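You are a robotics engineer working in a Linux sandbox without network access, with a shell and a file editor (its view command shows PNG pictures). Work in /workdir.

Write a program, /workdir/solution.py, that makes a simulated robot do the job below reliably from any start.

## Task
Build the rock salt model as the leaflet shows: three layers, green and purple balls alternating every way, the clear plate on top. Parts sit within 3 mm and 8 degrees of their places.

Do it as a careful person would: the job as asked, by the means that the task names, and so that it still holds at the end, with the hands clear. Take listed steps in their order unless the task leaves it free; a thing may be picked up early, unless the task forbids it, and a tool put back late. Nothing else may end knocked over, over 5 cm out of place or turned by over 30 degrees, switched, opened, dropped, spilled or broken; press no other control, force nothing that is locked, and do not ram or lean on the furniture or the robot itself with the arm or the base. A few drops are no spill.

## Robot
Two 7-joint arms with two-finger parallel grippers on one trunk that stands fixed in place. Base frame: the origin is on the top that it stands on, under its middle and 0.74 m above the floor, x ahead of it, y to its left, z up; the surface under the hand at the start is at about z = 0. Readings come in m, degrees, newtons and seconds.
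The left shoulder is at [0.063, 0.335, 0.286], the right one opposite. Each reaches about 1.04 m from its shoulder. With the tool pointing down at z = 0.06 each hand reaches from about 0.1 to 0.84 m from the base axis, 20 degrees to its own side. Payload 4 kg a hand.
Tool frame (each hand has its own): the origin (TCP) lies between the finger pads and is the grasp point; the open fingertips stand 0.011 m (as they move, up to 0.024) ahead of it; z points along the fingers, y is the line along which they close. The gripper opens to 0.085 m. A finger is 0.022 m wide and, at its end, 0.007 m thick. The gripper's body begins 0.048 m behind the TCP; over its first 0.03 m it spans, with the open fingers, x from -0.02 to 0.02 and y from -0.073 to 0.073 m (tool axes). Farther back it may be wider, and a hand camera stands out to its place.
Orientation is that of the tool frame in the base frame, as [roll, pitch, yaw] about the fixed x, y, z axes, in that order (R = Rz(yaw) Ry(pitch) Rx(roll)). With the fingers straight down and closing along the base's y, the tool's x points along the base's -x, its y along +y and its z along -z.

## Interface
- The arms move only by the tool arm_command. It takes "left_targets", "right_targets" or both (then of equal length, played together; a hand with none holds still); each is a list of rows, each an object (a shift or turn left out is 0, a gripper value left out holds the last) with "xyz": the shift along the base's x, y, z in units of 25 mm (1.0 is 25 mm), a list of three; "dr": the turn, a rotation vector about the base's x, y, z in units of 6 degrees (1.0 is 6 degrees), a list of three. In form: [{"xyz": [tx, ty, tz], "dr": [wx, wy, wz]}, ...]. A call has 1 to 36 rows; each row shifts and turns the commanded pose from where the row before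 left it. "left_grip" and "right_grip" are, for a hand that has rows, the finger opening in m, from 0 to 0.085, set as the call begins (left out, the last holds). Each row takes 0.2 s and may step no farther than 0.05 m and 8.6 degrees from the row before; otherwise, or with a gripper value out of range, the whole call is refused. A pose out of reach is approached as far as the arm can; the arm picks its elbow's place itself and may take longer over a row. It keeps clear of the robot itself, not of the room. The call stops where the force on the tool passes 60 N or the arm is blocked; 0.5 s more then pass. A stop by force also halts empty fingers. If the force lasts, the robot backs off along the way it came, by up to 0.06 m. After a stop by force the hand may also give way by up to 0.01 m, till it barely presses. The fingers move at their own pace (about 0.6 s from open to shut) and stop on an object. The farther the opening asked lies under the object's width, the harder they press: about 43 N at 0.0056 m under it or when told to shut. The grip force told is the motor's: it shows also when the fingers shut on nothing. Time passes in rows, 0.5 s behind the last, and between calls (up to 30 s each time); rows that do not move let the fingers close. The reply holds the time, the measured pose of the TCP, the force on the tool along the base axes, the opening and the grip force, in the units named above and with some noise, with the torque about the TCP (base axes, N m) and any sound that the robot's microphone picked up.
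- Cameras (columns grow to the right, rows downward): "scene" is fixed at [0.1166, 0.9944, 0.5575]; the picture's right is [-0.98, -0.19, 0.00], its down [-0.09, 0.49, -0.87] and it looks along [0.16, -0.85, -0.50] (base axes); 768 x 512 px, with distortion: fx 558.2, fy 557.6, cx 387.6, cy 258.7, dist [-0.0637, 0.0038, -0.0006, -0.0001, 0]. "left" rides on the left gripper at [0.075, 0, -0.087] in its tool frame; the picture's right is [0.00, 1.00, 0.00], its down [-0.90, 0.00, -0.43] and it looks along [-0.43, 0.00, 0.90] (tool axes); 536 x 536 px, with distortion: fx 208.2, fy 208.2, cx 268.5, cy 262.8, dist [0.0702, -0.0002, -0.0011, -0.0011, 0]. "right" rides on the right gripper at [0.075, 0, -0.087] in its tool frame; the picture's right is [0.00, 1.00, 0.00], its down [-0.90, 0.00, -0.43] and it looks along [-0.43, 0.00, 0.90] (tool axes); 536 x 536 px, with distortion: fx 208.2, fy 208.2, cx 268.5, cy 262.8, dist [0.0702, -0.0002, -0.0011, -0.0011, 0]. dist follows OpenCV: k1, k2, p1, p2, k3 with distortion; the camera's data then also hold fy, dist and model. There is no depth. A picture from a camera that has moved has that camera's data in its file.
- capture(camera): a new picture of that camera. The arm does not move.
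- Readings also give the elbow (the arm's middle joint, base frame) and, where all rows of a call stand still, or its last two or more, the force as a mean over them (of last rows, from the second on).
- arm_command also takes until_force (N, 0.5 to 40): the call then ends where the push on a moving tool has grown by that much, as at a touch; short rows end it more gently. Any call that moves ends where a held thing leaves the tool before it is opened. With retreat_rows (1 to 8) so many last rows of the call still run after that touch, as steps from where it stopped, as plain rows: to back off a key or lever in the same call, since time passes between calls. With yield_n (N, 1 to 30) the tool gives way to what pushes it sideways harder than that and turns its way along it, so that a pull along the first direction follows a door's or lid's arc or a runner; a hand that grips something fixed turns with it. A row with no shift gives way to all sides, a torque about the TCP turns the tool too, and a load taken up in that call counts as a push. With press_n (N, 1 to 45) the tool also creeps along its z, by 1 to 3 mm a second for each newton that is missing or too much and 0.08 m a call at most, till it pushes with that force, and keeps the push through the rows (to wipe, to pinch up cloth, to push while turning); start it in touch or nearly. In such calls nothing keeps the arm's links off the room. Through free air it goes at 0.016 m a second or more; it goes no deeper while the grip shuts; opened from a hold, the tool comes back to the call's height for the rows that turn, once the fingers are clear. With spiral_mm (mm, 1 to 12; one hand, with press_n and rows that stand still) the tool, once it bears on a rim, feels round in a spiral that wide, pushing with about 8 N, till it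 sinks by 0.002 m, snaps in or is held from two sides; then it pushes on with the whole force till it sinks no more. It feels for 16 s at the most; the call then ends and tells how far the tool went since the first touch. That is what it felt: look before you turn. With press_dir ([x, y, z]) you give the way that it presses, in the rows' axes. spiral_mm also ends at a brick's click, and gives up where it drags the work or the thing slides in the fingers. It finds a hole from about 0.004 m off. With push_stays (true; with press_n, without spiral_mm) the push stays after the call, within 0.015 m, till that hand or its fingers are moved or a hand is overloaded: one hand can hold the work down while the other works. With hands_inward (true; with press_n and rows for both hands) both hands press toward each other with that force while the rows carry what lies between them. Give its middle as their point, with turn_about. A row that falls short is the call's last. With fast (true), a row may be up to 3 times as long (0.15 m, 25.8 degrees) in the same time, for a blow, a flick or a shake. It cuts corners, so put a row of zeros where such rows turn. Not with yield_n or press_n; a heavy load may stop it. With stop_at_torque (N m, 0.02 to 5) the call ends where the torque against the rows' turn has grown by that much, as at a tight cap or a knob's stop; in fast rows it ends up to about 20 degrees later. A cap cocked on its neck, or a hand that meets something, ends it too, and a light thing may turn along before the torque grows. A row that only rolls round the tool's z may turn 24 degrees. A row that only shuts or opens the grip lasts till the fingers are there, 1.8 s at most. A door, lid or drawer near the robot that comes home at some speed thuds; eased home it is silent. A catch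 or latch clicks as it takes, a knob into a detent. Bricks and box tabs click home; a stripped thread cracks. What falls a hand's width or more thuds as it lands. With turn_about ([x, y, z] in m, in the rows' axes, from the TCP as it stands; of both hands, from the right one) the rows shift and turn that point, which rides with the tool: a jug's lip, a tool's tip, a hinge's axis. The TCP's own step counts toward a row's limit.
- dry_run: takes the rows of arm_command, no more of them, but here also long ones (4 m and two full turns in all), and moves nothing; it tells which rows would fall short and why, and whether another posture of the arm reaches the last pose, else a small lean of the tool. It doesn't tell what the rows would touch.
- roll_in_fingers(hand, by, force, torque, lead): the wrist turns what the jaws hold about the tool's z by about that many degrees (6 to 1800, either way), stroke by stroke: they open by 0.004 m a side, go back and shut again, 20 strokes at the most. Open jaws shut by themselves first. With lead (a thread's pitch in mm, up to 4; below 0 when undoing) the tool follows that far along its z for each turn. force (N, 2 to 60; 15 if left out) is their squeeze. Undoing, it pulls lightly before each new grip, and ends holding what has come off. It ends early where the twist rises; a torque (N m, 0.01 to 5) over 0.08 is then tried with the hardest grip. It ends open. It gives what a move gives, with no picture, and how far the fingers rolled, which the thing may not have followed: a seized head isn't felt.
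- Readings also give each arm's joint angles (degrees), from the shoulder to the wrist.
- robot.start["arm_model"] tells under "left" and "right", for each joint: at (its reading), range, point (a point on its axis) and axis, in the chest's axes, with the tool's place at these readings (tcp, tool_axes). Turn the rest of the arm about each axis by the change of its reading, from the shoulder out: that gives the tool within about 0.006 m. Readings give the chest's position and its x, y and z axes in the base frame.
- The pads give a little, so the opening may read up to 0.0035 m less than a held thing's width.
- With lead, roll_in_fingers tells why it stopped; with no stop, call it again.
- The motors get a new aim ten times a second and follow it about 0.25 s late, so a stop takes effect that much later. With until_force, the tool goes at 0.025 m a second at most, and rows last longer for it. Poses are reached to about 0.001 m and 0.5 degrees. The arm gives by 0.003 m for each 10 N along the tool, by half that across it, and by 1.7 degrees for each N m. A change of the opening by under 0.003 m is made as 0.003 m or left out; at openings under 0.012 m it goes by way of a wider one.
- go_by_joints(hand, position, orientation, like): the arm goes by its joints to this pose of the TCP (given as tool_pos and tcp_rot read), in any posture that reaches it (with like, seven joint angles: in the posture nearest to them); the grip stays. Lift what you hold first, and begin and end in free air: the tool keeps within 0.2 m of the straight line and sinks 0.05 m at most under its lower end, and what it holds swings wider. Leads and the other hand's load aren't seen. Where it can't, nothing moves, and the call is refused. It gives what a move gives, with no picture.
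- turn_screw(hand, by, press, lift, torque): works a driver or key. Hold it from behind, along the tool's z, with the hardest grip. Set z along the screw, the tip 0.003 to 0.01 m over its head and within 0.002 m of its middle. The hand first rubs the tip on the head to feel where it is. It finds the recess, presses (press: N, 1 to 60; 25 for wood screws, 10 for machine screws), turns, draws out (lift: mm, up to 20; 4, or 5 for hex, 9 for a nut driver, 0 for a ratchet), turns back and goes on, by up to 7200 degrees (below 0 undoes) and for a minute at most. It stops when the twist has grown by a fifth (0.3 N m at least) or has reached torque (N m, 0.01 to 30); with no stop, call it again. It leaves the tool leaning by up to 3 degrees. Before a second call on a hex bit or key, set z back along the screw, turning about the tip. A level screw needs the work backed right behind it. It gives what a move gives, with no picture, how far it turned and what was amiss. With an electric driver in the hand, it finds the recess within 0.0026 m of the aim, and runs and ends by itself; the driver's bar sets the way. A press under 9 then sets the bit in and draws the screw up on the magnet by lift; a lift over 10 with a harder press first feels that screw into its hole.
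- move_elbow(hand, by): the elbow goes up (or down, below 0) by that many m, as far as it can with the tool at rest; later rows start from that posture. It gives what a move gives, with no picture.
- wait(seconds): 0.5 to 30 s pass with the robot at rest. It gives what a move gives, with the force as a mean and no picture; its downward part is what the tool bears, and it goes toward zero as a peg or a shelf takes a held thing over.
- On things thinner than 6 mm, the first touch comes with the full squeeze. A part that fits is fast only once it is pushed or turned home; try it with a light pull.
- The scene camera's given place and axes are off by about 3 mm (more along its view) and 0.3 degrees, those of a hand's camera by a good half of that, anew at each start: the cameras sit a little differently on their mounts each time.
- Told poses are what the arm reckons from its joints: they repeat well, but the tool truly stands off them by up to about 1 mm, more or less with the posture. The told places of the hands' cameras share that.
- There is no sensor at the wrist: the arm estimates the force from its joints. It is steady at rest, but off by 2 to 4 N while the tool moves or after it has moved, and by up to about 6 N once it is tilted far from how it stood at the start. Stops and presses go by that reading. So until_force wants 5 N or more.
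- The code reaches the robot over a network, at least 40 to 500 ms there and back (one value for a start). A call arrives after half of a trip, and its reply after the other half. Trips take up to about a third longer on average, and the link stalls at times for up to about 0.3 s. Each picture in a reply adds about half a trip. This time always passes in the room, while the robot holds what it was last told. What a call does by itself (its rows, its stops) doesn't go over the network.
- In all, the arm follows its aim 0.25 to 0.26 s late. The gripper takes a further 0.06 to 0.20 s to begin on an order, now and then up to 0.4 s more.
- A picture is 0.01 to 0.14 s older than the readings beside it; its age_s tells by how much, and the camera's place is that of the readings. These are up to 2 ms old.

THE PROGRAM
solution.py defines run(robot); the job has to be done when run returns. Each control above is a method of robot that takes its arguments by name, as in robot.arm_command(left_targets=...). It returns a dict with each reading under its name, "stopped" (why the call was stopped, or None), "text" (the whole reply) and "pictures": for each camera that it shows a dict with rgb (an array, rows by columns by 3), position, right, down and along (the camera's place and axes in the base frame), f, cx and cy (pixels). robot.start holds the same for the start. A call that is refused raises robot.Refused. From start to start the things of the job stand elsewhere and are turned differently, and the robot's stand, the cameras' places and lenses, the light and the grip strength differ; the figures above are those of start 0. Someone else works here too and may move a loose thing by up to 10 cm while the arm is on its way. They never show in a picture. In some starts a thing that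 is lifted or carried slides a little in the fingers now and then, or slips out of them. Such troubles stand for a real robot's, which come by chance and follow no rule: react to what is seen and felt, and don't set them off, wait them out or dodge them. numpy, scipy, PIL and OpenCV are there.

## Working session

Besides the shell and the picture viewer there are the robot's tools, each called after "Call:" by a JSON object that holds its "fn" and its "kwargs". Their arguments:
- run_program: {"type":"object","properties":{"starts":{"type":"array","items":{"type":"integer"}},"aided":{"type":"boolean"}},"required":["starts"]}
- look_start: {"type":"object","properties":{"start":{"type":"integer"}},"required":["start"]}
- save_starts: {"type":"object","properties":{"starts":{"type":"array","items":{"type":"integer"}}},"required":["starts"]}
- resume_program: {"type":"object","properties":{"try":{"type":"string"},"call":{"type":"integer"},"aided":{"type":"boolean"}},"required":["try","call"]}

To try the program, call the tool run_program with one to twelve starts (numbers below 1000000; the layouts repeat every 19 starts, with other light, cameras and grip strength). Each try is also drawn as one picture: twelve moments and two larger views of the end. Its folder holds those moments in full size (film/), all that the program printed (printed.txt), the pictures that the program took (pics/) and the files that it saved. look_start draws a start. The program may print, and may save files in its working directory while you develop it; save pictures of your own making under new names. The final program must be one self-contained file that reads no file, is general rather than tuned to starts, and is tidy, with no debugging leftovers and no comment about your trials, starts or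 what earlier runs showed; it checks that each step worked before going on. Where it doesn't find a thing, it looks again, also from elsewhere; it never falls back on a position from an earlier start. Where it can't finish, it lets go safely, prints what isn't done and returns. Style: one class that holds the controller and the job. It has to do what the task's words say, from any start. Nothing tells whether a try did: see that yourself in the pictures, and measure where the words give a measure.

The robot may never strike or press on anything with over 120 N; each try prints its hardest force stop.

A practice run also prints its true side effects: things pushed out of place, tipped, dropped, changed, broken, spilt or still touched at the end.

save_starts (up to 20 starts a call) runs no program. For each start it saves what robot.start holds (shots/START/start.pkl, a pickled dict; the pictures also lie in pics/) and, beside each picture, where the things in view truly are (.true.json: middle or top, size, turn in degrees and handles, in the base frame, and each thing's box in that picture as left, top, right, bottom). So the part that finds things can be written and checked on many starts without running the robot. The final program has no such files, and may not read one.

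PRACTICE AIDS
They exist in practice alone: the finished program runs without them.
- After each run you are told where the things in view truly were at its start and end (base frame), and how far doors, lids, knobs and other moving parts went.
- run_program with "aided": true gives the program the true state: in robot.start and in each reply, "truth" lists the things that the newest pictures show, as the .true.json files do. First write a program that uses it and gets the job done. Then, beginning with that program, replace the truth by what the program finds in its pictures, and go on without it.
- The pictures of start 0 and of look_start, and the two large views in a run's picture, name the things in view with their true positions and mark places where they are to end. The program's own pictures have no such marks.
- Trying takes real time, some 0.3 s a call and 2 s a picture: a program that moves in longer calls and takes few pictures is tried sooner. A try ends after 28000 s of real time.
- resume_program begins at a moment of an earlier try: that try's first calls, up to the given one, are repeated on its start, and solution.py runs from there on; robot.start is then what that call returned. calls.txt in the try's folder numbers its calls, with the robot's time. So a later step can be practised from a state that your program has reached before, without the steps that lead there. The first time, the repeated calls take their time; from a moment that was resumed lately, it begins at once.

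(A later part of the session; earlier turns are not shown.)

```bash
cd /workdir && cat src/a_head.py src/b_vision.py
```

```text
"""Builds the rock salt model: twelve balls threaded on four rods, layer by layer, then the top plate.

Lengths are in metres and angles in degrees. A tool pose is [x, y, z, heading, lean, roll]: heading
is the bearing of the side that carries the camera, and lean tips the tool so that the camera rises.
"""
from contextlib import suppress
from itertools import product
from types import SimpleNamespace as Bag

import cv2
import numpy as np
from scipy.spatial.transform import Rotation

HANDS = ("left", "right")
OTHER = dict(zip(HANDS, reversed(HANDS)))
SIDE = {"left": 1.0, "right": -1.0}
UP = np.array([0.0, 0.0, 1.0])
FLIP = np.diag([1.0, -1.0, -1.0])

# The kit.
COLOURS = ("green", "purple")
RADIUS = {"green": 0.016, "purple": 0.011, "plate": 0.0105}  # where each part is gripped
SLEEVE_HALF, SLEEVE_RADIUS, BORE_RADIUS = 0.022, 0.0055, 0.0036
BASE_HALF, BASE_TOP, DOT_RADIUS = 0.0642, 0.020, 0.0141
PITCH, ROD_TOP, ROD_RADIUS, LAYERS = 0.044, 0.166, 0.0025, 3
PLATE_HALF, PLATE_THICK, HOLE_RADIUS = 0.0342, 0.004, 0.0026
KNOB_MIDDLE, KNOB_TOP, PLATE_SEAT = 0.02, 0.027, BASE_TOP + LAYERS * PITCH
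BOARD_HALF, BOARD_TOP, PEG_TOP = np.array([0.085, 0.055]), 0.012, 0.028
PEGS = np.array([[x, y, 0.0] for x in (-0.056, 0.0, 0.056) for y in (-0.03, 0.03)])
LEAFLET_HALF, LEAFLET_DEPTH, LEAFLET_TOP = 0.21, 0.193, 0.265

# The robot's stand, as capsules (start, end, radius).
STAND = (((0, 0, 0), (0, 0, 0.07), 0.055), ((0, 0, 0.05), (0.045, 0, 0.05), 0.038), ((-0.035, 0, 0.1), (-0.135, 0, 0.7), 0.03))

# Parts of the table, as (x, y) of two corners, and the wall that it stands against.
AREA = np.array([[-0.04, -0.68], [0.7, 0.68]])  # what is searched
AHEAD = np.array([[0.3, -0.68], [0.8, 0.68]])  # where the leaflet stands
INLAND = np.array([[0.18, -0.36], [0.45, 0.46]])  # where parts may be put down, well away from the edges
WALL = 0.7

RIM_POINTS = 64  # places at which a ball's outline is sought
EVIDENT = 0.15  # by how much pictures must favour a count of balls for it to be trusted

# The hands.
FINGER_AHEAD = 0.024  # fingertips ahead of the TCP, at the openings used for gripping
CAMERA_PLACE = np.array([0.075, 0.0, -0.087])
WIDE = 0.085
TRANSIT, HIGH = 0.23, 0.32  # TCP heights that clear the rods, and everything
GAP, SQUEEZE = 0.011, 0.007  # opening beyond a part's width, and grip under it
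HOVER = 0.065  # length of the slow approach to a part
TOUCH = 7.0  # newtons that end a careful move
LOWEST = 0.124  # TCP height at which the palm still clears a rod's tip
PARK = (0.39, 0.56, 0.34, 35.0)
# Places (x, y, z, heading) from which the left hand looks the table over; the right one mirrors them.
TOURS = (((0.30, 0.47, 0.33, 110.0), (0.33, 0.27, 0.33, 0.0), (0.28, 0.10, 0.33, -100.0)),
         ((0.26, 0.54, 0.33, 170.0), (0.42, 0.40, 0.33, 40.0), (0.42, 0.12, 0.33, -20.0), (0.22, 0.12, 0.33, -165.0)))

PATIENCE = 20  # rounds without progress after which the job is given up

# Ways to grip: the tool's lean, and how far the fingertips reach past the grip point (with a cost).
LEANS = (0, -10, 10, -20, 20, -28, 28, -36, 36, -44, 44)
DEPTHS = {0.012: 0.0, 0.0085: 0.15, 0.0055: 0.4}
# What a grip costs, by the lean at which the tool will then hold the part upright. A slight lean
# goes straight to the rods, a greater one needs a second grip, and beyond that it takes a third.
UPRIGHT_COSTS = {-50: 4.5, -44: 1.8, -20: 1.2, -10: 0.9, 0: 0.0, 10: 0.9, 20: 1.2, 44: 1.8, 64: 2.1, 71: 2.5, 74: 4.5}
# A ball that lies hard by something is gripped roughly, from any side, and first moved into the open.
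ROUGH_SPAN, ROUGH_COST, ROUGH_SHIFTS = 2 * SLEEVE_HALF + 0.001, 5.0, (0.0, -0.004, 0.004)
# Where a part is sought between the fingers, from where it was last seen (tool frame).
SLIDES = np.array([[0, 0, 0], [0, 0, 7], [0, 0, 14], [0, 0, -7], [-7, 0, 0], [7, 0, 0]]) / 1000
# Offsets (towards the camera, sideways) at which a part is offered to the rods, one try after another.
NUDGES = ((0, 0), (0, 0), (0.003, 0), (-0.003, 0), (0, 0.003), (0, -0.003))


# ---------------------------------------------------------------- geometry

def unit(v):
    return v / np.maximum(np.linalg.norm(v, axis=-1, keepdims=True), 1e-12)


def dot(a, b):
    return np.sum(a * b, axis=-1)


def wrap(angle, period=360.0):
    return (angle + period / 2) % period - period / 2


def bearing(v):
    return np.degrees(np.arctan2(v[..., 1], v[..., 0]))


def level(angle):
    """The horizontal unit vector of that bearing."""
    a = np.radians(angle)
    return np.stack([np.cos(a), np.sin(a), np.zeros_like(a)], -1)


def spin(angle):
    """The rotation about the vertical by that angle."""
    return np.stack(np.broadcast_arrays(level(angle), level(angle + 90.0), UP), -1)


def at_height(point, z):
    return np.array([point[0], point[1], z])


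def apart(a, b):
    """The horizontal distance between two points."""
    return np.linalg.norm((a - b)[..., :2], axis=-1)


def angle_between(a, b):
    return np.degrees(np.arccos(np.clip(dot(unit(a), unit(b)), -1, 1)))


def across(axis):
    """Two unit vectors square to the axis and to each other."""
    first = unit(np.cross(axis, [0.53, 0.61, 0.59]))
    return first, np.cross(axis, first)


def ring(axis, count):
    """Unit vectors all round the axis."""
    first, second = across(axis)
    a = np.linspace(0, 2 * np.pi, count, endpoint=False)[:, None]
    return first[..., None, :] * np.cos(a) + second[..., None, :] * np.sin(a)


def make_pose(point, heading, lean=0.0, roll=0.0):
    return np.array([*point, heading, lean, roll], float)


def shifted(pose, shift):
    return pose + np.concatenate([shift, np.zeros_like(shift)], -1)


def raised(pose, z):
    """The pose, lifted to that height if it is lower."""
    return np.maximum(pose, [-np.inf, -np.inf, z, -np.inf, -np.inf, -np.inf])


def drawn_back(pose, length):
    return shifted(pose, -length * tool_axes(pose)[..., 2])


def tool_axes(pose):
    turns = Rotation.from_euler("ZXY", (pose[..., [3, 5, 4]] * [1, 1, -1]).reshape(-1, 3), degrees=True)
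    return turns.as_matrix().reshape(*pose.shape[:-1], 3, 3) @ FLIP


def pose_of(point, axes):
    angles = Rotation.from_matrix(axes @ FLIP).as_euler("ZXY", degrees=True)
    return np.concatenate([point, angles[..., [0, 2, 1]] * [1, -1, 1]], -1)


def near(a, b, distance, angle):
    """Whether two poses lie within that distance and that angle of each other."""
    turn = Rotation.from_matrix(tool_axes(a).T @ tool_axes(b)).magnitude()
    return np.linalg.norm(a[:3] - b[:3]) <= distance and np.degrees(turn) <= angle


def read_pose(state, hand):
    axes = Rotation.from_euler("xyz", state[hand + "_tcp_rot"], degrees=True).as_matrix()
    return pose_of(np.array(state[hand + "_tool_pos"]), axes)


def reading_bias(state, hand):
    """The small shift that brings a hand's readings into line with the told places of its camera."""
    pose = read_pose(state, hand)
    return np.clip(state["pictures"][hand]["position"] - pose[:3] - tool_axes(pose) @ CAMERA_PLACE, -0.002, 0.002)


def line(a, b, step=0.035, turn=7.0):
    """Poses from a to b, no more than a row apart."""
    count = max(np.linalg.norm(b[:3] - a[:3]) / step, np.linalg.norm(b[3:] - a[3:]) / turn, 1)
    return np.linspace(a, b, int(np.ceil(count)) + 1)


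def part_axes(axis, beside):
    """Axes whose third is the given one, and whose second is as near as can be to beside."""
    first = unit(np.cross(beside, axis))
    return np.column_stack([first, np.cross(axis, first), axis])


def held_axes(axis):
    """A held ball's axes in the tool frame, with that end of its sleeve up which is easier to turn up."""
    return part_axes(axis * np.sign(dot(axis, [0.2, 0.0, -1.0])), [0.0, -1.0, 0.0])


def grip_point(part):
    return part.centre + part.axes[:, 2] * (KNOB_MIDDLE if part.kind == "plate" else 0.0)


def rod_feet(base):
    """Where the rods stand. Rods 0 and 2 have the green dots."""
    return base.centre + level(base.yaw + 45.0 + 90.0 * np.arange(4)) * PITCH / np.sqrt(2)


def seat(base, rod, layer):
    return at_height(rod_feet(base)[rod], BASE_TOP + PITCH * (layer + 0.5))


def colour_at(rod, layer):
    return COLOURS[(rod + layer) % 2]


def gripper_spheres(width):
    """Spheres (x, y, z, radius) in the tool frame that fill the hand at that opening, fingers first."""
    h = width / 2
    tip = min(np.sqrt(0.057 ** 2 - (h - 0.005) ** 2) - 0.032, 0.0245)
    half = [(x, h + 0.0035, tip - z, 0.0036) for x in (-0.0075, 0, 0.0075) for z in (0.003, 0.01, 0.017, 0.024)]
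    half += [(x, h + y, tip - z, r) for x in (-0.005, 0.005) for y, z, r in ((0.006, 0.022, 0.005), (0.008, 0.031, 0.008))]
    half += [(x, h + y, tip - z, 0.011) for x in (-0.004, 0.004) for y, z in ((0.011, 0.041), (0.022, 0.051))]
    for t in np.linspace(0, 1, 6):
        y, z = np.array([h + 0.008, tip - 0.045]) * (1 - t) + np.array([0.013, -0.077]) * t
        half += [(x, y, z, 0.0075) for x in (-0.012, 0.012)]
    for t in (0.3, 0.65, 1.0):
        y, z = np.array([h + 0.022, tip - 0.051]) * (1 - t) + np.array([0.057, -0.07 - 0.3 * h]) * t
        half.append((0.0, y, z, 0.014))
    half += [(0.0, 0.028, -0.083, 0.024), (0.062, 0.024, -0.165, 0.028)]
    half += [(-0.046, 0.006, z, 0.013) for z in (-0.092, -0.11)]
    half = np.array(half)
    middle = [(0, 0, -0.072, 0.022), (0, 0, -0.108, 0.04), (0.048, 0, -0.112, 0.018), (0.079, 0, -0.096, 0.025)]
    middle += [(0, 0, -z, 0.05) for z in (0.15, 0.19, 0.23, 0.27, 0.31)]
    return np.vstack([np.stack([half, half * [1, -1, 1, 1]], 1).reshape(-1, 4), middle])


# ---------------------------------------------------------------- pictures

def project(view, points):
    """Pixels of base-frame points; what lies behind the camera falls far outside the picture."""
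    local = (points - view.origin) @ view.axes
    depth = np.maximum(local[..., 2], 1e-3)
    x, y = local[..., 0] / depth, local[..., 1] / depth
    k1, k2, p1, p2, k3 = view.dist
    r2 = np.minimum(x * x + y * y, 6.0)
    radial = 1 + r2 * (k1 + r2 * (k2 + r2 * k3))
    bent = np.stack([x * radial + 2 * p1 * x * y + p2 * (r2 + 2 * x * x),
                     y * radial + 2 * p2 * x * y + p1 * (r2 + 2 * y * y)], -1)
    pixels = bent * np.diag(view.lens)[:2] + view.lens[:2, 2]
    return np.where(((local[..., 2] > 0.01) & (r2 < 6.0))[..., None], pixels, -1e4)


def rays(view, pixels):
    flat = cv2.undistortPointsIter(np.asarray(pixels, float).reshape(-1, 1, 2), view.lens, view.dist, None, None,
                                   (cv2.TERM_CRITERIA_COUNT, 20, 0))[:, 0]
    return unit(np.c_[flat, np.ones(len(flat))] @ view.axes.T)


def sample(image, pixels):
    """The picture's values at those pixels, zero outside it."""
    flat = pixels.reshape(-1, 2).astype(np.float32)
    padded = np.resize(flat, (len(flat) // 512 + 1, 512, 2))
    values = cv2.remap(image, padded, None, cv2.INTER_LINEAR)
    return values.reshape(-1, *image.shape[2:])[:len(flat)].reshape(pixels.shape[:-1] + image.shape[2:])


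def outline(view, centre, radius, count=32):
    """Points on a sphere's rim as the camera sees it, and the outward directions there."""
    sight = centre - view.origin
    sine = min(radius / np.linalg.norm(sight), 0.9)
    outward = ring(unit(sight), count) * np.sqrt(1 - sine ** 2) - unit(sight) * sine
    return centre + radius * outward, outward


def paint(view, canvas, points, value):
    """Fills the convex hull of the points as the camera sees it."""
    pixels = project(view, points)
    pixels = pixels[pixels[:, 0] > -5e3]
    if len(pixels) > 2:
        cv2.fillConvexPoly(canvas, cv2.convexHull(np.round(pixels * 8).astype(np.int32)), value, shift=3)


def paint_capsule(view, canvas, start, end, radius, value):
    stops = np.linspace(start, end, int(np.linalg.norm(end - start) / 0.05) + 2)
    rims = [outline(view, stop, radius, 20)[0] for stop in stops]
    for pair in zip(rims, rims[1:]):
        paint(view, canvas, np.vstack(pair), value)


def paint_post(view, canvas, foot, bottom, top, radius, value):
    rim = ring(UP, 20) * radius
    paint(view, canvas, np.vstack([at_height(foot, bottom) + rim, at_height(foot, top) + rim]), value)


def open_area(view, tool, width):
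    """The part of the picture that the camera's own hand does not hide."""
    clear = np.ones(view.image.shape[:2], np.float32)
    clear[[0, 1, -2, -1]] = clear[:, [0, 1, -2, -1]] = 0
    for *centre, radius in gripper_spheres(width):
        if centre[2] > -0.09:
            paint(view, clear, outline(view, tool[:3] + tool_axes(tool) @ centre, radius + 0.001, 12)[0], 0)
    clear[int(project(view, tool[:3] + tool_axes(tool) @ [0.02, 0, -0.053])[1]):] = 0
    return clear


def hiding(view, capsules):
    """A copy of the view in which whatever lies behind these capsules counts as unseen."""
    view = Bag(**{**vars(view), "clear": view.clear.copy()})
    for start, end, radius in capsules:
        paint_capsule(view, view.clear, start, end, radius, 0)
    return view


def exposure(view, point):
    """How well a point is seen: 0 if hidden, up to 1 from straight above."""
    return float(sample(view.clear, project(view, point[None]))[0] * unit(view.origin - point)[2])


def on_ray(view, point, z):
    """The point at height z that the camera sees in line with this one."""
    return view.origin + (point - view.origin) * (view.origin[2] - z) / (view.origin[2] - point[2])


def make_view(picture, tool, width):
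    """A hand camera's picture, with its colours reckoned against the table's."""
    left, _, right = np.linalg.svd(np.column_stack([picture["right"], picture["down"], picture["along"]]))
    view = Bag(origin=np.array(picture["position"], float), axes=left @ right, dist=np.array(picture["dist"], float),
               lens=np.array([[picture["f"], 0, picture["cx"]], [0, picture["fy"], picture["cy"]], [0, 0, 1.0]]),
               image=cv2.GaussianBlur(picture["rgb"].astype(np.float32), (0, 0), 0.7))
    view.told = view.origin, view.axes
    view.clear = open_area(view, tool, width)
    logs = np.log(view.image + 8)
    shades = np.dstack([logs[..., 1] - logs[..., 0], logs[..., 2] - logs[..., 1], logs.mean(2)])
    grid = np.argwhere(view.clear[::6, ::6] > 0) * 6
    sights = rays(view, grid[:, ::-1])
    ground = view.origin + sights * (view.origin[2] / np.maximum(-sights[:, 2:], 1e-3))
    bare = (np.abs(ground[:, :2] - [0.27, 0.02]) < [0.25, 0.54]).all(1)
    seen = shades[tuple(grid[bare if bare.sum() > 200 else ...].T)]
    seen = seen[seen[:, 2] >= np.percentile(seen[:, 2], 35)]
    greener, bluer, lighter = np.moveaxis(shades - np.median(seen, 0), 2, 0)
    view.tint = {"green": np.minimum(greener, (greener - bluer) / 2),
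                 "purple": np.minimum((bluer - greener) / 2, 0.25 - greener),
                 "dark": -lighter, "pale": bluer + greener, "wood": -greener - 0.15 * bluer}
    return view


def mounted(view, mount):
    """Corrects the camera's told place by a shift and a turn along the camera's own axes."""
    origin, axes = view.told
    view.origin = origin + axes @ mount[:3]
    view.axes = axes @ Rotation.from_rotvec(mount[3:]).as_matrix()
    return view


def find_edges(view, points, outward, tint, step, reach):
    """Seeks an edge across a model's contour where the tint falls outward by about that step or more."""
    pixels = project(view, points)
    normals = project(view, points + 1e-4 * outward) - pixels
    along = project(view, points + 1e-4 * np.cross(outward, unit(points - view.origin))) - pixels
    normals = unit(normals - unit(along) * dot(normals, unit(along))[:, None])
    offsets = np.arange(-reach - 2, reach + 2.25, 0.5)
    lines = pixels[:, None] + normals[:, None] * offsets[:, None]
    colours, tints, free = sample(view.image, lines), sample(view.tint[tint], lines), sample(view.clear, lines) > 0.99
    slope = np.linalg.norm(colours[:, 5:-3] - colours[:, 3:-5], axis=2)
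    fall = np.clip((tints[:, :-8] - tints[:, 8:]) / step, 0, 1)
    peak = np.pad((slope[:, 1:-1] >= slope[:, :-2]) & (slope[:, 1:-1] >= slope[:, 2:]), ((0, 0), (1, 1)))
    score = np.sqrt(slope) * fall * peak * free[:, :-8] * free[:, 8:] * (1 - 0.4 * (offsets[4:-4] / reach) ** 2)
    rows, best = np.arange(len(pixels)), np.clip(score.argmax(1), 1, score.shape[1] - 2)
    before, here, after = (slope[rows, best + k] for k in (-1, 0, 1))
    offset = offsets[4:-4][best] + 0.25 * (before - after) / np.minimum(before - 2 * here + after, -1e-6)
    found = (score[rows, best] > 0) & (fall[rows, best] > 0.5) & (here > 2.5)
    return Bag(pixels=pixels + normals * np.where(found, offset, 0)[:, None], normals=normals, found=found,
               exposed=free[:, len(offsets) // 2 - 4:len(offsets) // 2 + 5].all(1))


def misfit(view, points, edges):
    """How far, in pixels, the found edges lie outside the model's contour."""
    return dot(edges.pixels - project(view, points), edges.normals)[edges.found]


def settle(contours, start, spread, reaches):
    """Fits a model to its edges.

    contours(parameters) lists (view, points, outward directions, tint, step), and
    spread is how far each parameter may plausibly lie from its start. Returns the parameters,
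    their uncertainty, and the share of the exposed contour that agrees with them.
    """
    start, spread = np.asarray(start, float), np.asarray(spread, float)
    scaled = np.zeros(len(start))
    for reach in reaches:
        edges = [find_edges(*part, reach) for part in contours(start + scaled * spread)]

        def errors(x):
            parts = contours(start + x * spread)
            return np.concatenate([misfit(*part[:2], e) for part, e in zip(parts, edges)])

        for _ in range(4):
            now = errors(scaled)
            slopes = np.column_stack([(errors(scaled + 1e-3 * e) - now) / 1e-3 for e in np.eye(len(start))])
            weights = 1 / (1 + (now / max(0.35, reach / 6)) ** 2) / 0.7 ** 2
            normal = slopes.T @ (slopes * weights[:, None]) + np.eye(len(start))
            scaled = scaled - np.linalg.solve(normal, slopes.T @ (now * weights) + scaled)
    agreeing = np.sum(np.abs(errors(scaled)) < 0.8)
    return Bag(x=start + scaled * spread, sigma=np.sqrt(np.diag(np.linalg.inv(normal))) * spread, count=agreeing,
               share=agreeing / max(sum((e.exposed | e.found).sum() for e in edges), 1))


def slab_rim(view, centre, axes, half, thick, count=22):
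    """The outline of a rectangular slab whose underside has that centre, as the camera sees it."""
    points, outward, half = [], [], np.resize(half, 5)
    for k, normal in enumerate(level(np.arange(4) * 90.0) @ axes.T):
        side = np.cross(axes[:, 2], normal)
        middle = centre + normal * half[k] + axes[:, 2] * thick
        if dot(view.origin - middle, normal) > 0:
            middle = middle - axes[:, 2] * thick
        points.append(middle + side * np.linspace(-0.88, 0.88, count)[:, None] * half[k + 1])
        sight = np.cross(side, middle - view.origin)
        outward.append(np.tile(unit(sight) * np.sign(dot(sight, normal)), (count, 1)))
    return np.vstack(points), np.vstack(outward)


def disc_rim(view, centre, axis, radius, count):
    """The rim of a flat disc, with outward directions square to the line of sight."""
    spokes = ring(axis, count)
    points = centre + spokes * radius
    outward = unit(np.cross(np.cross(axis, spokes), points - view.origin))
    return points, outward * np.sign(dot(outward, spokes))[:, None]


# ---------------------------------------------------------------- flat things

def chart(views, z, shade, area, cell=0.003):
    """A map of the plane at height z: shade(view) averaged over the views, and how well each cell is seen."""
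    xs, ys = np.arange(*area[:, 0], cell), np.arange(*area[:, 1], cell)
    points = np.stack([*np.meshgrid(xs, ys, indexing="ij"), np.full((len(xs), len(ys)), z)], -1)
    total, weight = np.zeros(points.shape[:2]), np.zeros(points.shape[:2])
    for view in views:
        pixels = project(view, points)
        steep = sample(view.clear, pixels) * unit(view.origin - points)[..., 2] ** 4
        total += steep * sample(shade(view).astype(np.float32), pixels)
        weight += steep
    return Bag(value=total / np.maximum(weight, 1e-6), seen=np.minimum(weight / 0.03, 1), points=points, cell=cell)


def match_shape(plan, regions, size, yaws):
    """Scores a shape at each cell of a map. regions(u, v) lists (gain, mask) in the shape's own axes."""
    ticks = np.arange(-int(size / plan.cell), int(size / plan.cell) + 1) * plan.cell
    offsets = np.stack([*np.meshgrid(ticks, ticks, indexing="ij"), np.zeros((len(ticks),) * 2)], -1)
    layers = np.dstack([plan.value * plan.seen, plan.seen]).astype(np.float32)
    best, turn = np.full(plan.value.shape, -1.0), np.zeros(plan.value.shape)
    for yaw in yaws:
        score, cover = 0.0, 1.0
        for gain, mask in regions(offsets @ level(yaw), offsets @ level(yaw + 90.0)):
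            means = cv2.filter2D(layers, -1, (mask / mask.sum()).astype(np.float32), borderType=cv2.BORDER_CONSTANT)
            score = score + gain * means[..., 0] / np.maximum(means[..., 1], 0.05)
            cover = np.minimum(cover, means[..., 1])
        score = score * np.minimum(cover / 0.5, 1)
        turn, best = np.where(score > best, yaw, turn), np.maximum(score, best)
    return best, turn


def best_places(plan, score, turn, least, spacing, count):
    places, score = [], score.copy()
    while len(places) < count and score.max() > least:
        cell = np.unravel_index(score.argmax(), score.shape)
        places.append(Bag(centre=at_height(plan.points[cell], 0.0), yaw=float(turn[cell]), score=score[cell]))
        score[apart(plan.points, plan.points[cell]) < spacing] = -1
    return places


def slab_regions(half_u, half_v, inner, outer):
    def regions(u, v):
        beyond = np.maximum(np.abs(u) - half_u, np.abs(v) - half_v)
        return [(1, (beyond < 0) & (beyond > -inner)), (-1, (beyond > 0) & (beyond < outer))]
    return regions


def around(point, size):
    return np.clip(np.clip(point[:2], *AREA) + [[-size], [size]], *AREA)


def spot_regions(inner, outer, gain):
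    def regions(u, v):
        return [(1, np.hypot(u, v) < inner), (-gain, np.abs(np.hypot(u, v) - outer) < 0.004)]
    return regions


def spot_leaflet(views):
    """The middle of the leaflet's lower edge, or None; yaw is the bearing that it leans away to."""
    def sheet(u, v):
        return [(1, (np.abs(u - 0.05) < 0.05) & (np.abs(v) < 0.18)), (-1, (np.abs(u + 0.04) < 0.03) & (np.abs(v) < 0.18))]

    def edge(u, v):
        return [(1, (np.abs(u) < 0.0035) & (np.abs(v) < LEAFLET_HALF))]

    plan = chart(views, 0.003, lambda view: np.clip(view.tint["pale"], -0.15, 0.3), AHEAD)
    paper, _ = match_shape(plan, sheet, 0.2, np.arange(-30.0, 31, 15))
    plan.value = np.clip(np.gradient(plan.value, axis=0) / 0.02, -1, 1) * cv2.erode(plan.seen, np.ones((5, 5)))
    plan.seen = np.ones_like(plan.seen)
    score, turn = match_shape(plan, edge, 0.22, np.arange(-40.0, 41, 1))
    return next(iter(best_places(plan, score * np.clip(paper / 0.06, 0, 1), turn, 0.65, 1.0, 1)), None)


def spot_boards(views, area):
    plan = chart(views, BOARD_TOP, lambda view: np.clip((view.tint["wood"] - 0.04) / 0.1, 0, 1), area)
    score, turn = match_shape(plan, slab_regions(*BOARD_HALF, 0.02, 0.012), 0.12, np.arange(0.0, 180, 3))
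    return best_places(plan, score, turn, 0.45, 0.1, 2)


def spot_bases(views, area):
    plan = chart(views, BASE_TOP, lambda view: np.clip(view.tint["dark"], -0.5, 1.6) - 3 * np.clip(view.tint["wood"], 0, 0.3), area)
    score, turn = match_shape(plan, slab_regions(BASE_HALF, BASE_HALF, 0.015, 0.015), 0.12, np.arange(0.0, 90, 4))
    return best_places(plan, score, turn, 0.15, 0.04, 4)


def spot_plates(views, area):
    plan = chart(views, 0.7 * KNOB_TOP, lambda view: np.clip(view.tint["dark"], -1.0, 1.5), area, 0.002)
    knob, _ = match_shape(plan, spot_regions(0.007, 0.024, 1), 0.035, [0.0])
    plan = chart(views, PLATE_THICK, lambda view: np.clip(view.tint["pale"], -0.05, 0.4) / 0.2 * (view.tint["green"] < 0.15),
                 area, 0.002)
    score, turn = match_shape(plan, slab_regions(PLATE_HALF, PLATE_HALF, 0.014, 0.012), 0.07, np.arange(0.0, 90, 6))
    return best_places(plan, np.minimum(score, 1) * np.clip(knob / 0.5, 0, 1), turn, 0.2, 0.04, 5)


def spot_balls(views, colour, area):
    radius = RADIUS[colour]
    plan = chart(views, SLEEVE_HALF, lambda view: np.clip((view.tint[colour] - 0.18) / 0.2, 0, 1), area, 0.002)
    score, turn = match_shape(plan, spot_regions(radius, 1.3 * radius + 0.008, 1.4), 0.04, [0.0])
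    return best_places(plan, score, turn, 0.2, 1.7 * radius, 9)
```

```bash
cd /workdir && cat src/c_fits.py src/d_space.py
```

```text
# ---------------------------------------------------------------- the things, measured closely

def leaflet_face(leaflet):
    """Points all over the leaflet's face."""
    slope = np.linspace([-0.006, 0.0, 0.0], [LEAFLET_DEPTH - 0.006, 0.0, LEAFLET_TOP], 24)
    width = np.linspace(-1, 1, 36)[:, None, None] * [0.0, LEAFLET_HALF + 0.008, 0.0]
    return leaflet.centre + (slope + width).reshape(-1, 3) @ spin(leaflet.yaw).T


def fit_board(view, board):
    def contours(x):
        return [(view, *slab_rim(view, at_height(x, 0.0), spin(x[2]), BOARD_HALF, BOARD_TOP), "wood", 0.06)]

    fit = settle(contours, [*board.centre[:2], board.yaw], [0.008, 0.008, 4], (7, 3))
    return Bag(centre=at_height(fit.x, 0.0), yaw=fit.x[2]) if fit.count >= 45 else None


def stack_capsules(base, stacks):
    return [(seat(base, rod, 0), seat(base, rod, count - 1), 0.019) for rod, count in enumerate(stacks) if count]


def coloured_rims(view, base, stacks):
    """The rims of the base's dots and of the balls on its rods, as (points, outward directions, colour)."""
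    rims = []
    for rod, foot in enumerate(rod_feet(base)):
        rims.append((*disc_rim(view, foot + BASE_TOP * UP, UP, DOT_RADIUS, 24), colour_at(rod, 0)))
        for layer in range(stacks[rod]):
            colour = colour_at(rod, layer)
            rims.append((*outline(view, seat(base, rod, layer), RADIUS[colour], 24), colour))
    return rims


def base_contours(view, guess, stacks):
    """A function of (x, y, yaw) that lists the contours of the model which are in sight near that guess."""
    drawn, shown = draw_model(view, guess, stacks), []
    for points, outward, colour in coloured_rims(view, guess, stacks):
        margin = 2 * outward * np.linalg.norm(points - view.origin, axis=1, keepdims=True) / view.lens[0, 0]
        patch = np.float32(drawn == 1 + COLOURS.index(colour))
        inner, outer = (sample(patch, project(view, points + side * margin)) for side in (-1, 1))
        shown.append((inner > 0.9) & (outer < 0.1))

    def contours(x):
        base = Bag(centre=at_height(x, 0.0), yaw=x[2])
        parts = [(view, points[keep], outward[keep], colour, 0.15)
                 for (points, outward, colour), keep in zip(coloured_rims(view, base, stacks), shown) if keep.any()]
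        return parts + [(view, *slab_rim(view, base.centre, spin(base.yaw), BASE_HALF, BASE_TOP, 14), "dark", 0.2)]
    return contours


def fit_base(view, base, stacks):
    """The base near that guess, or None if the picture does not show it there."""
    for reaches in ((7, 4), (3, 2)):
        fit = settle(base_contours(view, base, stacks), [*base.centre[:2], base.yaw], [0.004, 0.004, 3], reaches)
        base = Bag(centre=at_height(fit.x, 0.0), yaw=fit.x[2])
    if fit.count < 25 or fit.share < 0.4 or fit.sigma[:2].max() > 0.0008:
        return None
    drawn = draw_model(view, base, stacks)
    shown = [likeness(view, drawn, cv2.erode(np.uint8(drawn == label), np.ones((3, 3))) > 0) for label in (1, 2)]
    return base if min(shown) > 0.3 and max(shown) > 0.55 else None


def fit_mount(views, base, stacks):
    """Fits the camera's place on the hand, together with the base that all these views show."""
    models = [base_contours(view, base, stacks) for view in views]

    def contours(x):
        for view in views:
            mounted(view, x[3:])
        return [part for model in models for part in model(x)]

    return settle(contours, [*base.centre[:2], base.yaw, 0, 0, 0, 0, 0, 0],
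                  [0.01, 0.01, 5, 0.002, 0.002, 0.003, 0.004, 0.004, 0.004], (7, 4, 2))


def draw_model(view, base, stacks):
    """The colours that the camera should see on the base: 1 for green, 2 for purple, 3 for a rod, which may mirror any."""
    canvas = np.zeros(view.clear.shape, np.uint8)
    feet = list(enumerate(rod_feet(base)))
    for rod, foot in feet:
        paint_post(view, canvas, foot, BASE_TOP, BASE_TOP, DOT_RADIUS, 1 + rod % 2)
    for layer in range(LAYERS):
        z = BASE_TOP + PITCH * (layer + 0.5)
        for rod, foot in feet:
            if layer < stacks[rod]:
                radius = RADIUS[colour_at(rod, layer)]
                paint_post(view, canvas, foot, z - SLEEVE_HALF, z, SLEEVE_RADIUS, 0)
                paint(view, canvas, outline(view, at_height(foot, z), radius)[0], 1 + (rod + layer) % 2)
                paint_post(view, canvas, foot, z + 0.9 * radius, z + SLEEVE_HALF, SLEEVE_RADIUS, 0)
        for rod, foot in feet:
            if layer >= stacks[rod]:
                paint_post(view, canvas, foot, z - SLEEVE_HALF, z + SLEEVE_HALF, ROD_RADIUS, 3)
    for rod, foot in feet:
        paint_post(view, canvas, foot, PLATE_SEAT, ROD_TOP, ROD_RADIUS, 3)
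    return canvas


def likeness(view, drawn, where, doubt=4):
    """The share of those pixels that have the colour drawn; nearer a half if no more than doubt are in sight."""
    where = where & (view.clear > 0.99)
    seen = np.where(view.tint["green"] > 0.2, 1, 2 * (view.tint["purple"] > 0.2))
    return (np.sum(seen[where] == drawn[where]) + doubt / 2) / (where.sum() + doubt)


def shows_more(view, base, stacks, rod):
    """By how much the picture favours one more ball on that rod; from -1 to 1."""
    fewer, more = (draw_model(view, base, stacks + extra * (np.arange(4) == rod)) for extra in (0, 1))
    telling, cross = fewer != more, cv2.getStructuringElement(cv2.MORPH_CROSS, (3, 3))
    for drawn in fewer, more:
        telling &= (drawn != 3) & (cv2.erode(drawn, cross) == cv2.dilate(drawn, cross))
    return likeness(view, more, telling, 20) - likeness(view, fewer, telling, 20)


def fit_sphere(views, colour, centre, spread, reaches, axis=None):
    """Fits a ball's centre; blur makes the ball seem a little smaller, and by how much is fitted too."""
    bare = [... if axis is None else beside_sleeve(view, colour, centre, axis) for view in views]

    def contours(x):
        parts = []
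        for view, keep in zip(views, bare):
            radius = RADIUS[colour] + x[3] * np.linalg.norm(centre - view.origin) / view.lens[0, 0]
            points, outward = outline(view, x[:3], radius, RIM_POINTS)
            parts.append((view, points[keep], outward[keep], colour, 0.2))
        return parts

    fit = settle(contours, [*centre, -0.35], [*spread, 0.2], reaches)
    fit.centre = fit.x[:3]
    return fit


def beside_sleeve(view, colour, centre, axis):
    """Which points of a ball's outline are not hidden by the nearer end of its sleeve."""
    points = outline(view, centre, RADIUS[colour], RIM_POINTS)[0]
    spine = centre + np.sign(dot(axis, view.origin - centre)) * axis * np.linspace(0, SLEEVE_HALF, 8)[:, None]
    gaps = np.linalg.norm(np.cross(unit(points - view.origin)[:, None], spine - view.origin), axis=-1)
    return gaps.min(1) > 1.15 * SLEEVE_RADIUS


def sleeve_score(view, colour, centre, axes):
    """How well the picture shows a ball's sleeve along each of these axes."""
    radius, eye = RADIUS[colour], view.origin - centre
    sight = unit(eye)
    axes = axes * np.sign(dot(axes, sight) + 1e-9)[:, None]
    facing = dot(axes, sight)
    side = unit(np.cross(axes, sight))
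    front = np.cross(side, axes)
    neck = np.sqrt(radius ** 2 - SLEEVE_RADIUS ** 2)
    points, tangents, weights = [], [], []
    for end in (1, -1):
        for edge in (1, -1):
            for height in neck + (SLEEVE_HALF - neck) * np.arange(0.125, 1, 0.25):
                points.append(axes * end * height + side * edge * SLEEVE_RADIUS)
                tangents.append(axes)
                weights.append(np.sqrt(1 - facing ** 2) * (SLEEVE_HALF - neck) / 4)
    for height, size, shown in ((SLEEVE_HALF, SLEEVE_RADIUS, 0), (SLEEVE_HALF, BORE_RADIUS, 0), (neck, SLEEVE_RADIUS, 1),
                                (-SLEEVE_HALF, SLEEVE_RADIUS, 1), (-neck, SLEEVE_RADIUS, 1)):
        for a in np.radians(np.arange(7.5, 360, 15) if shown == 0 else np.arange(-82.5, 90, 15)):
            points.append(axes * height + (front * np.cos(a) + side * np.sin(a)) * size)
            tangents.append(side * np.cos(a) - front * np.sin(a))
            weights.append(np.hypot(np.cos(a), np.sin(a) * facing) * size * np.radians(15) * (1 if shown else np.clip(facing * 3, 0.5, 1)))
    points, tangents, weights = np.array(points), np.array(tangents), np.array(weights)
    towards = unit(eye - points)
    hidden = (dot(points, towards) < 0) & (np.linalg.norm(np.cross(points, towards), axis=-1) < radius * 1.03)
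    pixels = project(view, centre + points)
    normals = unit(project(view, centre + points + 1e-4 * tangents) - pixels)[..., ::-1] * [1, -1]
    before, after = sample(view.image, pixels - normals), sample(view.image, pixels + normals)
    contrast = np.linalg.norm(after - before, axis=-1) / (np.linalg.norm(after + before, axis=-1) + 30)
    edges = np.sum((np.tanh(contrast / 0.1) - 0.3) * weights * ~hidden * sample(view.clear, pixels), 0)

    ticks = np.linspace(-radius, radius, 21)
    grid = np.stack(np.meshgrid(ticks, ticks), -1).reshape(-1, 2)
    grid = grid[np.linalg.norm(grid, axis=1) < 0.92 * radius]
    skin = grid @ np.array(across(sight)) + np.sqrt(radius ** 2 - np.sum(grid ** 2, 1))[:, None] * sight
    pixels = project(view, centre + skin)
    tint = sample(view.tint[colour], pixels)
    grey = np.clip(1 - 2 * tint / max(np.percentile(tint, 70), 0.2), -1, 1) * sample(view.clear, pixels)
    covered = np.zeros((len(axes), len(skin)), bool)
    for height in np.linspace(neck, SLEEVE_HALF, 5):
        towards = unit(eye - skin)
        reach = (height - axes @ skin.T) / np.maximum(axes @ towards.T, 1e-3)
        hit = skin + towards * reach[..., None] - axes[:, None] * height
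        covered |= (reach > -0.002) & (np.linalg.norm(hit, axis=-1) < SLEEVE_RADIUS)
    return edges + covered @ grey * (ticks[1] - ticks[0]) ** 2 / 0.003


def fit_axis(view, colour, centre, expected):
    """The direction of a ball's sleeve: the expected one, unless the picture clearly shows another."""
    best, steps = expected, np.arange(300)[:, None]
    for within in np.radians([90.0, 18.0, 3.6]):
        tilt = np.arccos(1 - (1 - np.cos(within)) * steps / steps[-1])
        first, second = across(best)
        axes = best * np.cos(tilt) + np.sin(tilt) * (first * np.cos(2.4 * steps) + second * np.sin(2.4 * steps))
        best = axes[sleeve_score(view, colour, centre, axes).argmax()]
    before, after = sleeve_score(view, colour, centre, np.array([expected, best]))
    return best if after > before + 0.009 else expected


def fit_plate(views, centre, axes, spread, reaches):
    """Fits the plate's outline and holes; spread is for its middle and for its turns about x, y and z."""
    def turned(x):
        return Rotation.from_rotvec(x[3:], degrees=True).as_matrix() @ axes

    def contours(x):
        parts, now = [], turned(x)
        for view in views:
            parts.append((view, *slab_rim(view, x[:3], now, PLATE_HALF, PLATE_THICK), "pale", 0.08))
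            for hole in rod_feet(Bag(centre=UP * PLATE_THICK / 2, yaw=0.0)) @ now.T + x[:3]:
                points, outward = disc_rim(view, hole, now[:, 2], HOLE_RADIUS, 10)
                parts.append((view, points, -outward, "pale", 0.06))
        return parts

    fit = settle(contours, [*centre, 0, 0, 0], spread, reaches)
    fit.centre, fit.axes = fit.x[:3], turned(fit.x)
    return fit


def shows_knob(view, centre, axes):
    """Whether a dark knob stands out against the plate that has this middle."""
    knob = centre + axes[:, 2] * KNOB_MIDDLE + ring(axes[:, 2], 12) * 0.7 * RADIUS["plate"]
    sheet = centre + ring(axes[:, 2], 24) * 0.8 * PLATE_HALF
    dark, around = (sample(view.tint["dark"], project(view, points)) for points in (knob, sheet))
    return np.percentile(dark, 60) - np.percentile(around, 35) > 0.3


def fit_held(view, part):
    """The part between the fingers as the picture shows it, or None; view and part are in the tool frame."""
    if part.kind != "plate":
        view.tint = {**view.tint, part.kind: view.tint[part.kind] + 0.25 * np.maximum(view.tint["dark"], 0)}
    best, lead = None, 1.0
    for slide in SLIDES:
        if part.kind == "plate":
            fit = fit_plate([view], part.centre + slide, part.axes, [0.002, 0.0005, 0.002, 0.3, 1, 3], (9, 4, 2))
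        else:
            fit = fit_sphere([view], part.kind, part.centre + slide, [0.001, 0.001, 0.003], (7, 4, 2), part.axes[:, 2])
        if fit.share > 0.5 and fit.count >= 10 and (not best or fit.count > lead * best.count):
            best, lead = fit, 1.0 if slide.any() else 1.3
    return best


# ---------------------------------------------------------------- room to move

def arm_geometry(start, hand):
    model = start["arm_model"][hand]
    points = np.array([*model["point"], model["tcp"]]) + start["chest position"]
    return Bag(shoulder=at_height(points[0], points[1, 2]), links=np.linalg.norm(np.diff(points[1::2], axis=0), axis=1),
               twist_sign=np.sign(np.dot(model["axis"][6], model["tool_axes"][2])))


def posture(arm, poses):
    """The arm at these tool poses with its elbow up: its wrist and elbow, and its last three joints' angles."""
    def angle(a, b, about):
        return np.degrees(np.arctan2(dot(np.cross(a, b), about), dot(a, b)))

    upper, fore, tool = arm.links
    _, closing, pointing = np.moveaxis(tool_axes(poses), -1, 0)
    wrist = poses[..., :3] - tool * pointing
    span = np.linalg.norm(wrist - arm.shoulder, axis=-1, keepdims=True)
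    towards = (wrist - arm.shoulder) / span
    normal = unit(np.cross(UP, towards))
    along = np.clip((upper ** 2 - fore ** 2 + span ** 2) / (2 * span), -upper, upper)
    elbow = arm.shoulder + towards * along + np.cross(towards, normal) * np.sqrt(upper ** 2 - along ** 2)
    forearm = unit(wrist - elbow)
    hinge = unit(np.cross(forearm, pointing))
    return Bag(wrist=wrist, elbow=elbow, span=span[..., 0], out=apart(wrist, arm.shoulder), roll=angle(normal, hinge, forearm),
               bend=angle(forearm, pointing, hinge), twist=angle(-hinge, closing, pointing))


def ease(limb):
    """How far a posture keeps from the arm's limits, in about degrees; below zero it is to be avoided."""
    return np.min([400 * (limb.span - 0.255), 400 * (0.73 - limb.span), 400 * (limb.out - 0.17), limb.bend - 18, 102 - limb.bend,
                   120 - np.abs(limb.roll), 150 - np.abs(limb.twist)], 0)


def swing(arm, a, b):
    """Poses from a to b that carry the wrist round the shoulder."""
    path = np.linspace(a, b, 60)
    back = arm.links[2] * tool_axes(path)[..., 2]
    ends = (path[:, :3] - back - arm.shoulder)[[0, -1]]
    wrist = level(np.linspace(*bearing(ends), 60)) * np.linspace(*np.linalg.norm(ends[:, :2], axis=1), 60)[:, None]
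    path[:, :2] = (arm.shoulder + wrist + back)[:, :2]
    count = max(60 * np.linalg.norm(np.diff(path[:, :3], axis=0), axis=1).max() / 0.04, np.linalg.norm(b[3:] - a[3:]) / 7)
    return np.array([np.interp(np.linspace(0, 59, int(count) + 2), np.arange(60), column) for column in path.T]).T


def part_capsules(part):
    axis = part.axes[:, 2]
    if part.kind != "plate":
        tip = axis * (SLEEVE_HALF - 0.003)
        return [(part.centre, part.centre, RADIUS[part.kind]), (part.centre - tip, part.centre + tip, SLEEVE_RADIUS)]
    along, beside = part.axes[:, 0] * PLATE_HALF, part.axes[:, 1] * PLATE_HALF
    strips = [(part.centre - along + beside * k, part.centre + along + beside * k, PLATE_THICK) for k in np.linspace(-1, 1, 11)]
    return strips + [(part.centre, grip_point(part), RADIUS["plate"] + 0.001)]


def part_spheres(part):
    """Spheres (x, y, z, radius) that cover a part."""
    if part.kind == "plate":
        return np.array([[*corner, 0.008] for corner in rod_feet(Bag(centre=np.zeros(3), yaw=0.0)) * 1.4 @ part.axes.T + part.centre])
    return np.array([[*(part.centre + part.axes[:, 2] * k * (SLEEVE_HALF - 0.004)), SLEEVE_RADIUS if k else RADIUS[part.kind]]
                     for k in (-1, 0, 1)])


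def limb_spheres(arm, poses, carried):
    """Centres and radii of spheres that fill the hand and the forearm at each of these poses."""
    limb = posture(arm, poses)
    hand = poses[..., None, :3] + carried[:, :3] @ np.swapaxes(tool_axes(poses), -1, -2)
    forearm = limb.wrist[..., None, :] + (limb.elbow - limb.wrist)[..., None, :] * np.linspace(0.12, 0.8, 6)[:, None]
    return np.concatenate([hand, forearm], -2), np.r_[carried[:, 3], [0.055] * 6]


def distances(points, solids):
    """How far each point is from the nearest of the solids, up to a hand's width."""
    flat = points.reshape(-1, 3)
    nearest = np.minimum(WALL - flat[:, 0], 0.1)
    low, high = flat.min(0) - 0.1, flat.max(0) + 0.1
    for start, end, radius in solids.capsules:
        if (np.maximum(start, end) + radius > low).all() and (np.minimum(start, end) - radius < high).all():
            way = unit(end - start)
            along = np.clip((flat - start) @ way, 0, np.linalg.norm(end - start))
            nearest = np.minimum(nearest, np.linalg.norm(flat - start - along[:, None] * way, axis=1) - radius)
    for slab, half, top in solids.slabs:
        beyond = np.abs((flat - slab.centre) @ spin(slab.yaw)) - [*np.resize(half, 2), top]
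        nearest = np.minimum(nearest, np.linalg.norm(np.maximum(beyond, 0), axis=1) + np.minimum(beyond.max(1), 0))
    if solids.leaflet:
        u, v, z = ((flat - solids.leaflet.centre) @ spin(solids.leaflet.yaw)).T
        face = (z * LEAFLET_DEPTH - u * LEAFLET_TOP) / np.hypot(LEAFLET_DEPTH, LEAFLET_TOP)
        nearest = np.minimum(nearest, np.max([face, np.abs(v) - LEAFLET_HALF, u - LEAFLET_DEPTH, z - LEAFLET_TOP], 0) - 0.008)
    return nearest.reshape(points.shape[:-1])


def resting_height(kind, axis):
    """How high a ball's centre is over what it rests on."""
    return max(RADIUS[kind], SLEEVE_HALF * abs(axis[2]) + SLEEVE_RADIUS * np.linalg.norm(axis[:2]))


def grasps(part, rough, like=None):
    """Tool poses that grip a part, and their costs; given a pose, only those that resemble it."""
    axis = part.axes[:, 2]
    standing = axis[2] > 0.8
    headings = np.arange(0.0, 360.0, 15.0) if standing or rough else bearing(axis) + np.array([0.0, 180.0])
    if like is not None:
        headings = headings[np.abs(wrap(headings - like[3])) < (1 if standing or rough else 25)]
    leans = [lean for lean in LEANS if like is None or abs(lean - like[4]) <= 20]
    poses, costs = [], []
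    for heading, lean, depth, shift in product(headings, leans, DEPTHS, ROUGH_SHIFTS if rough else [0.0]):
        tilt = np.degrees(np.arctan2(dot(axis, level(heading)), axis[2]))
        upright = wrap(lean + tilt - 12, 180) + 12
        cost = ROUGH_COST + 50 * abs(shift) if rough else np.interp(upright, *zip(*UPRIGHT_COSTS.items()))
        poses.append(make_pose(grip_point(part) + shift * level(heading), heading, lean))
        poses[-1] = drawn_back(poses[-1], FINGER_AHEAD - depth)
        costs.append(cost + DEPTHS[depth] + (0 if standing else 0.02 * abs(lean)))
    return np.array(poses), np.array(costs)


def best_plan(plans):
    return min(filter(None, plans), key=lambda plan: plan.cost, default=None)


def cheapest(arm, routes, costs, carried, solids):
    """Of these routes (rows of poses) the best that the arm can take: its index and its whole cost."""
    limb = posture(arm, routes)
    slack = ease(limb).min(1)
    costs = np.where(slack < 0, np.inf, costs + 0.2 * np.clip(1 - slack / 20, 0, 1))
    order = np.argsort(costs)[:min(np.isfinite(costs).sum(), 1500)]
    best = None, np.inf
    for batch in (order[k:k + 30] for k in range(0, len(order), 30)):
        if costs[batch[0]] >= best[1]:
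            break
        centres, radii = limb_spheres(arm, routes[batch], carried)
        gap = (np.minimum(distances(centres, solids), centres[..., 2]) - radii).min((1, 2))
        astray = np.clip((np.abs(centres[..., 1]) + radii).max((1, 2)) - 0.6, 0, None)
        total = costs[batch] + np.interp(gap, [-0.0015, 0.0, 0.002, 0.007], [4.0, 1.6, 0.6, 0.0], np.inf) + 20 * astray
        if total.min() < best[1]:
            best = batch[total.argmin()], total.min()
    return best
```

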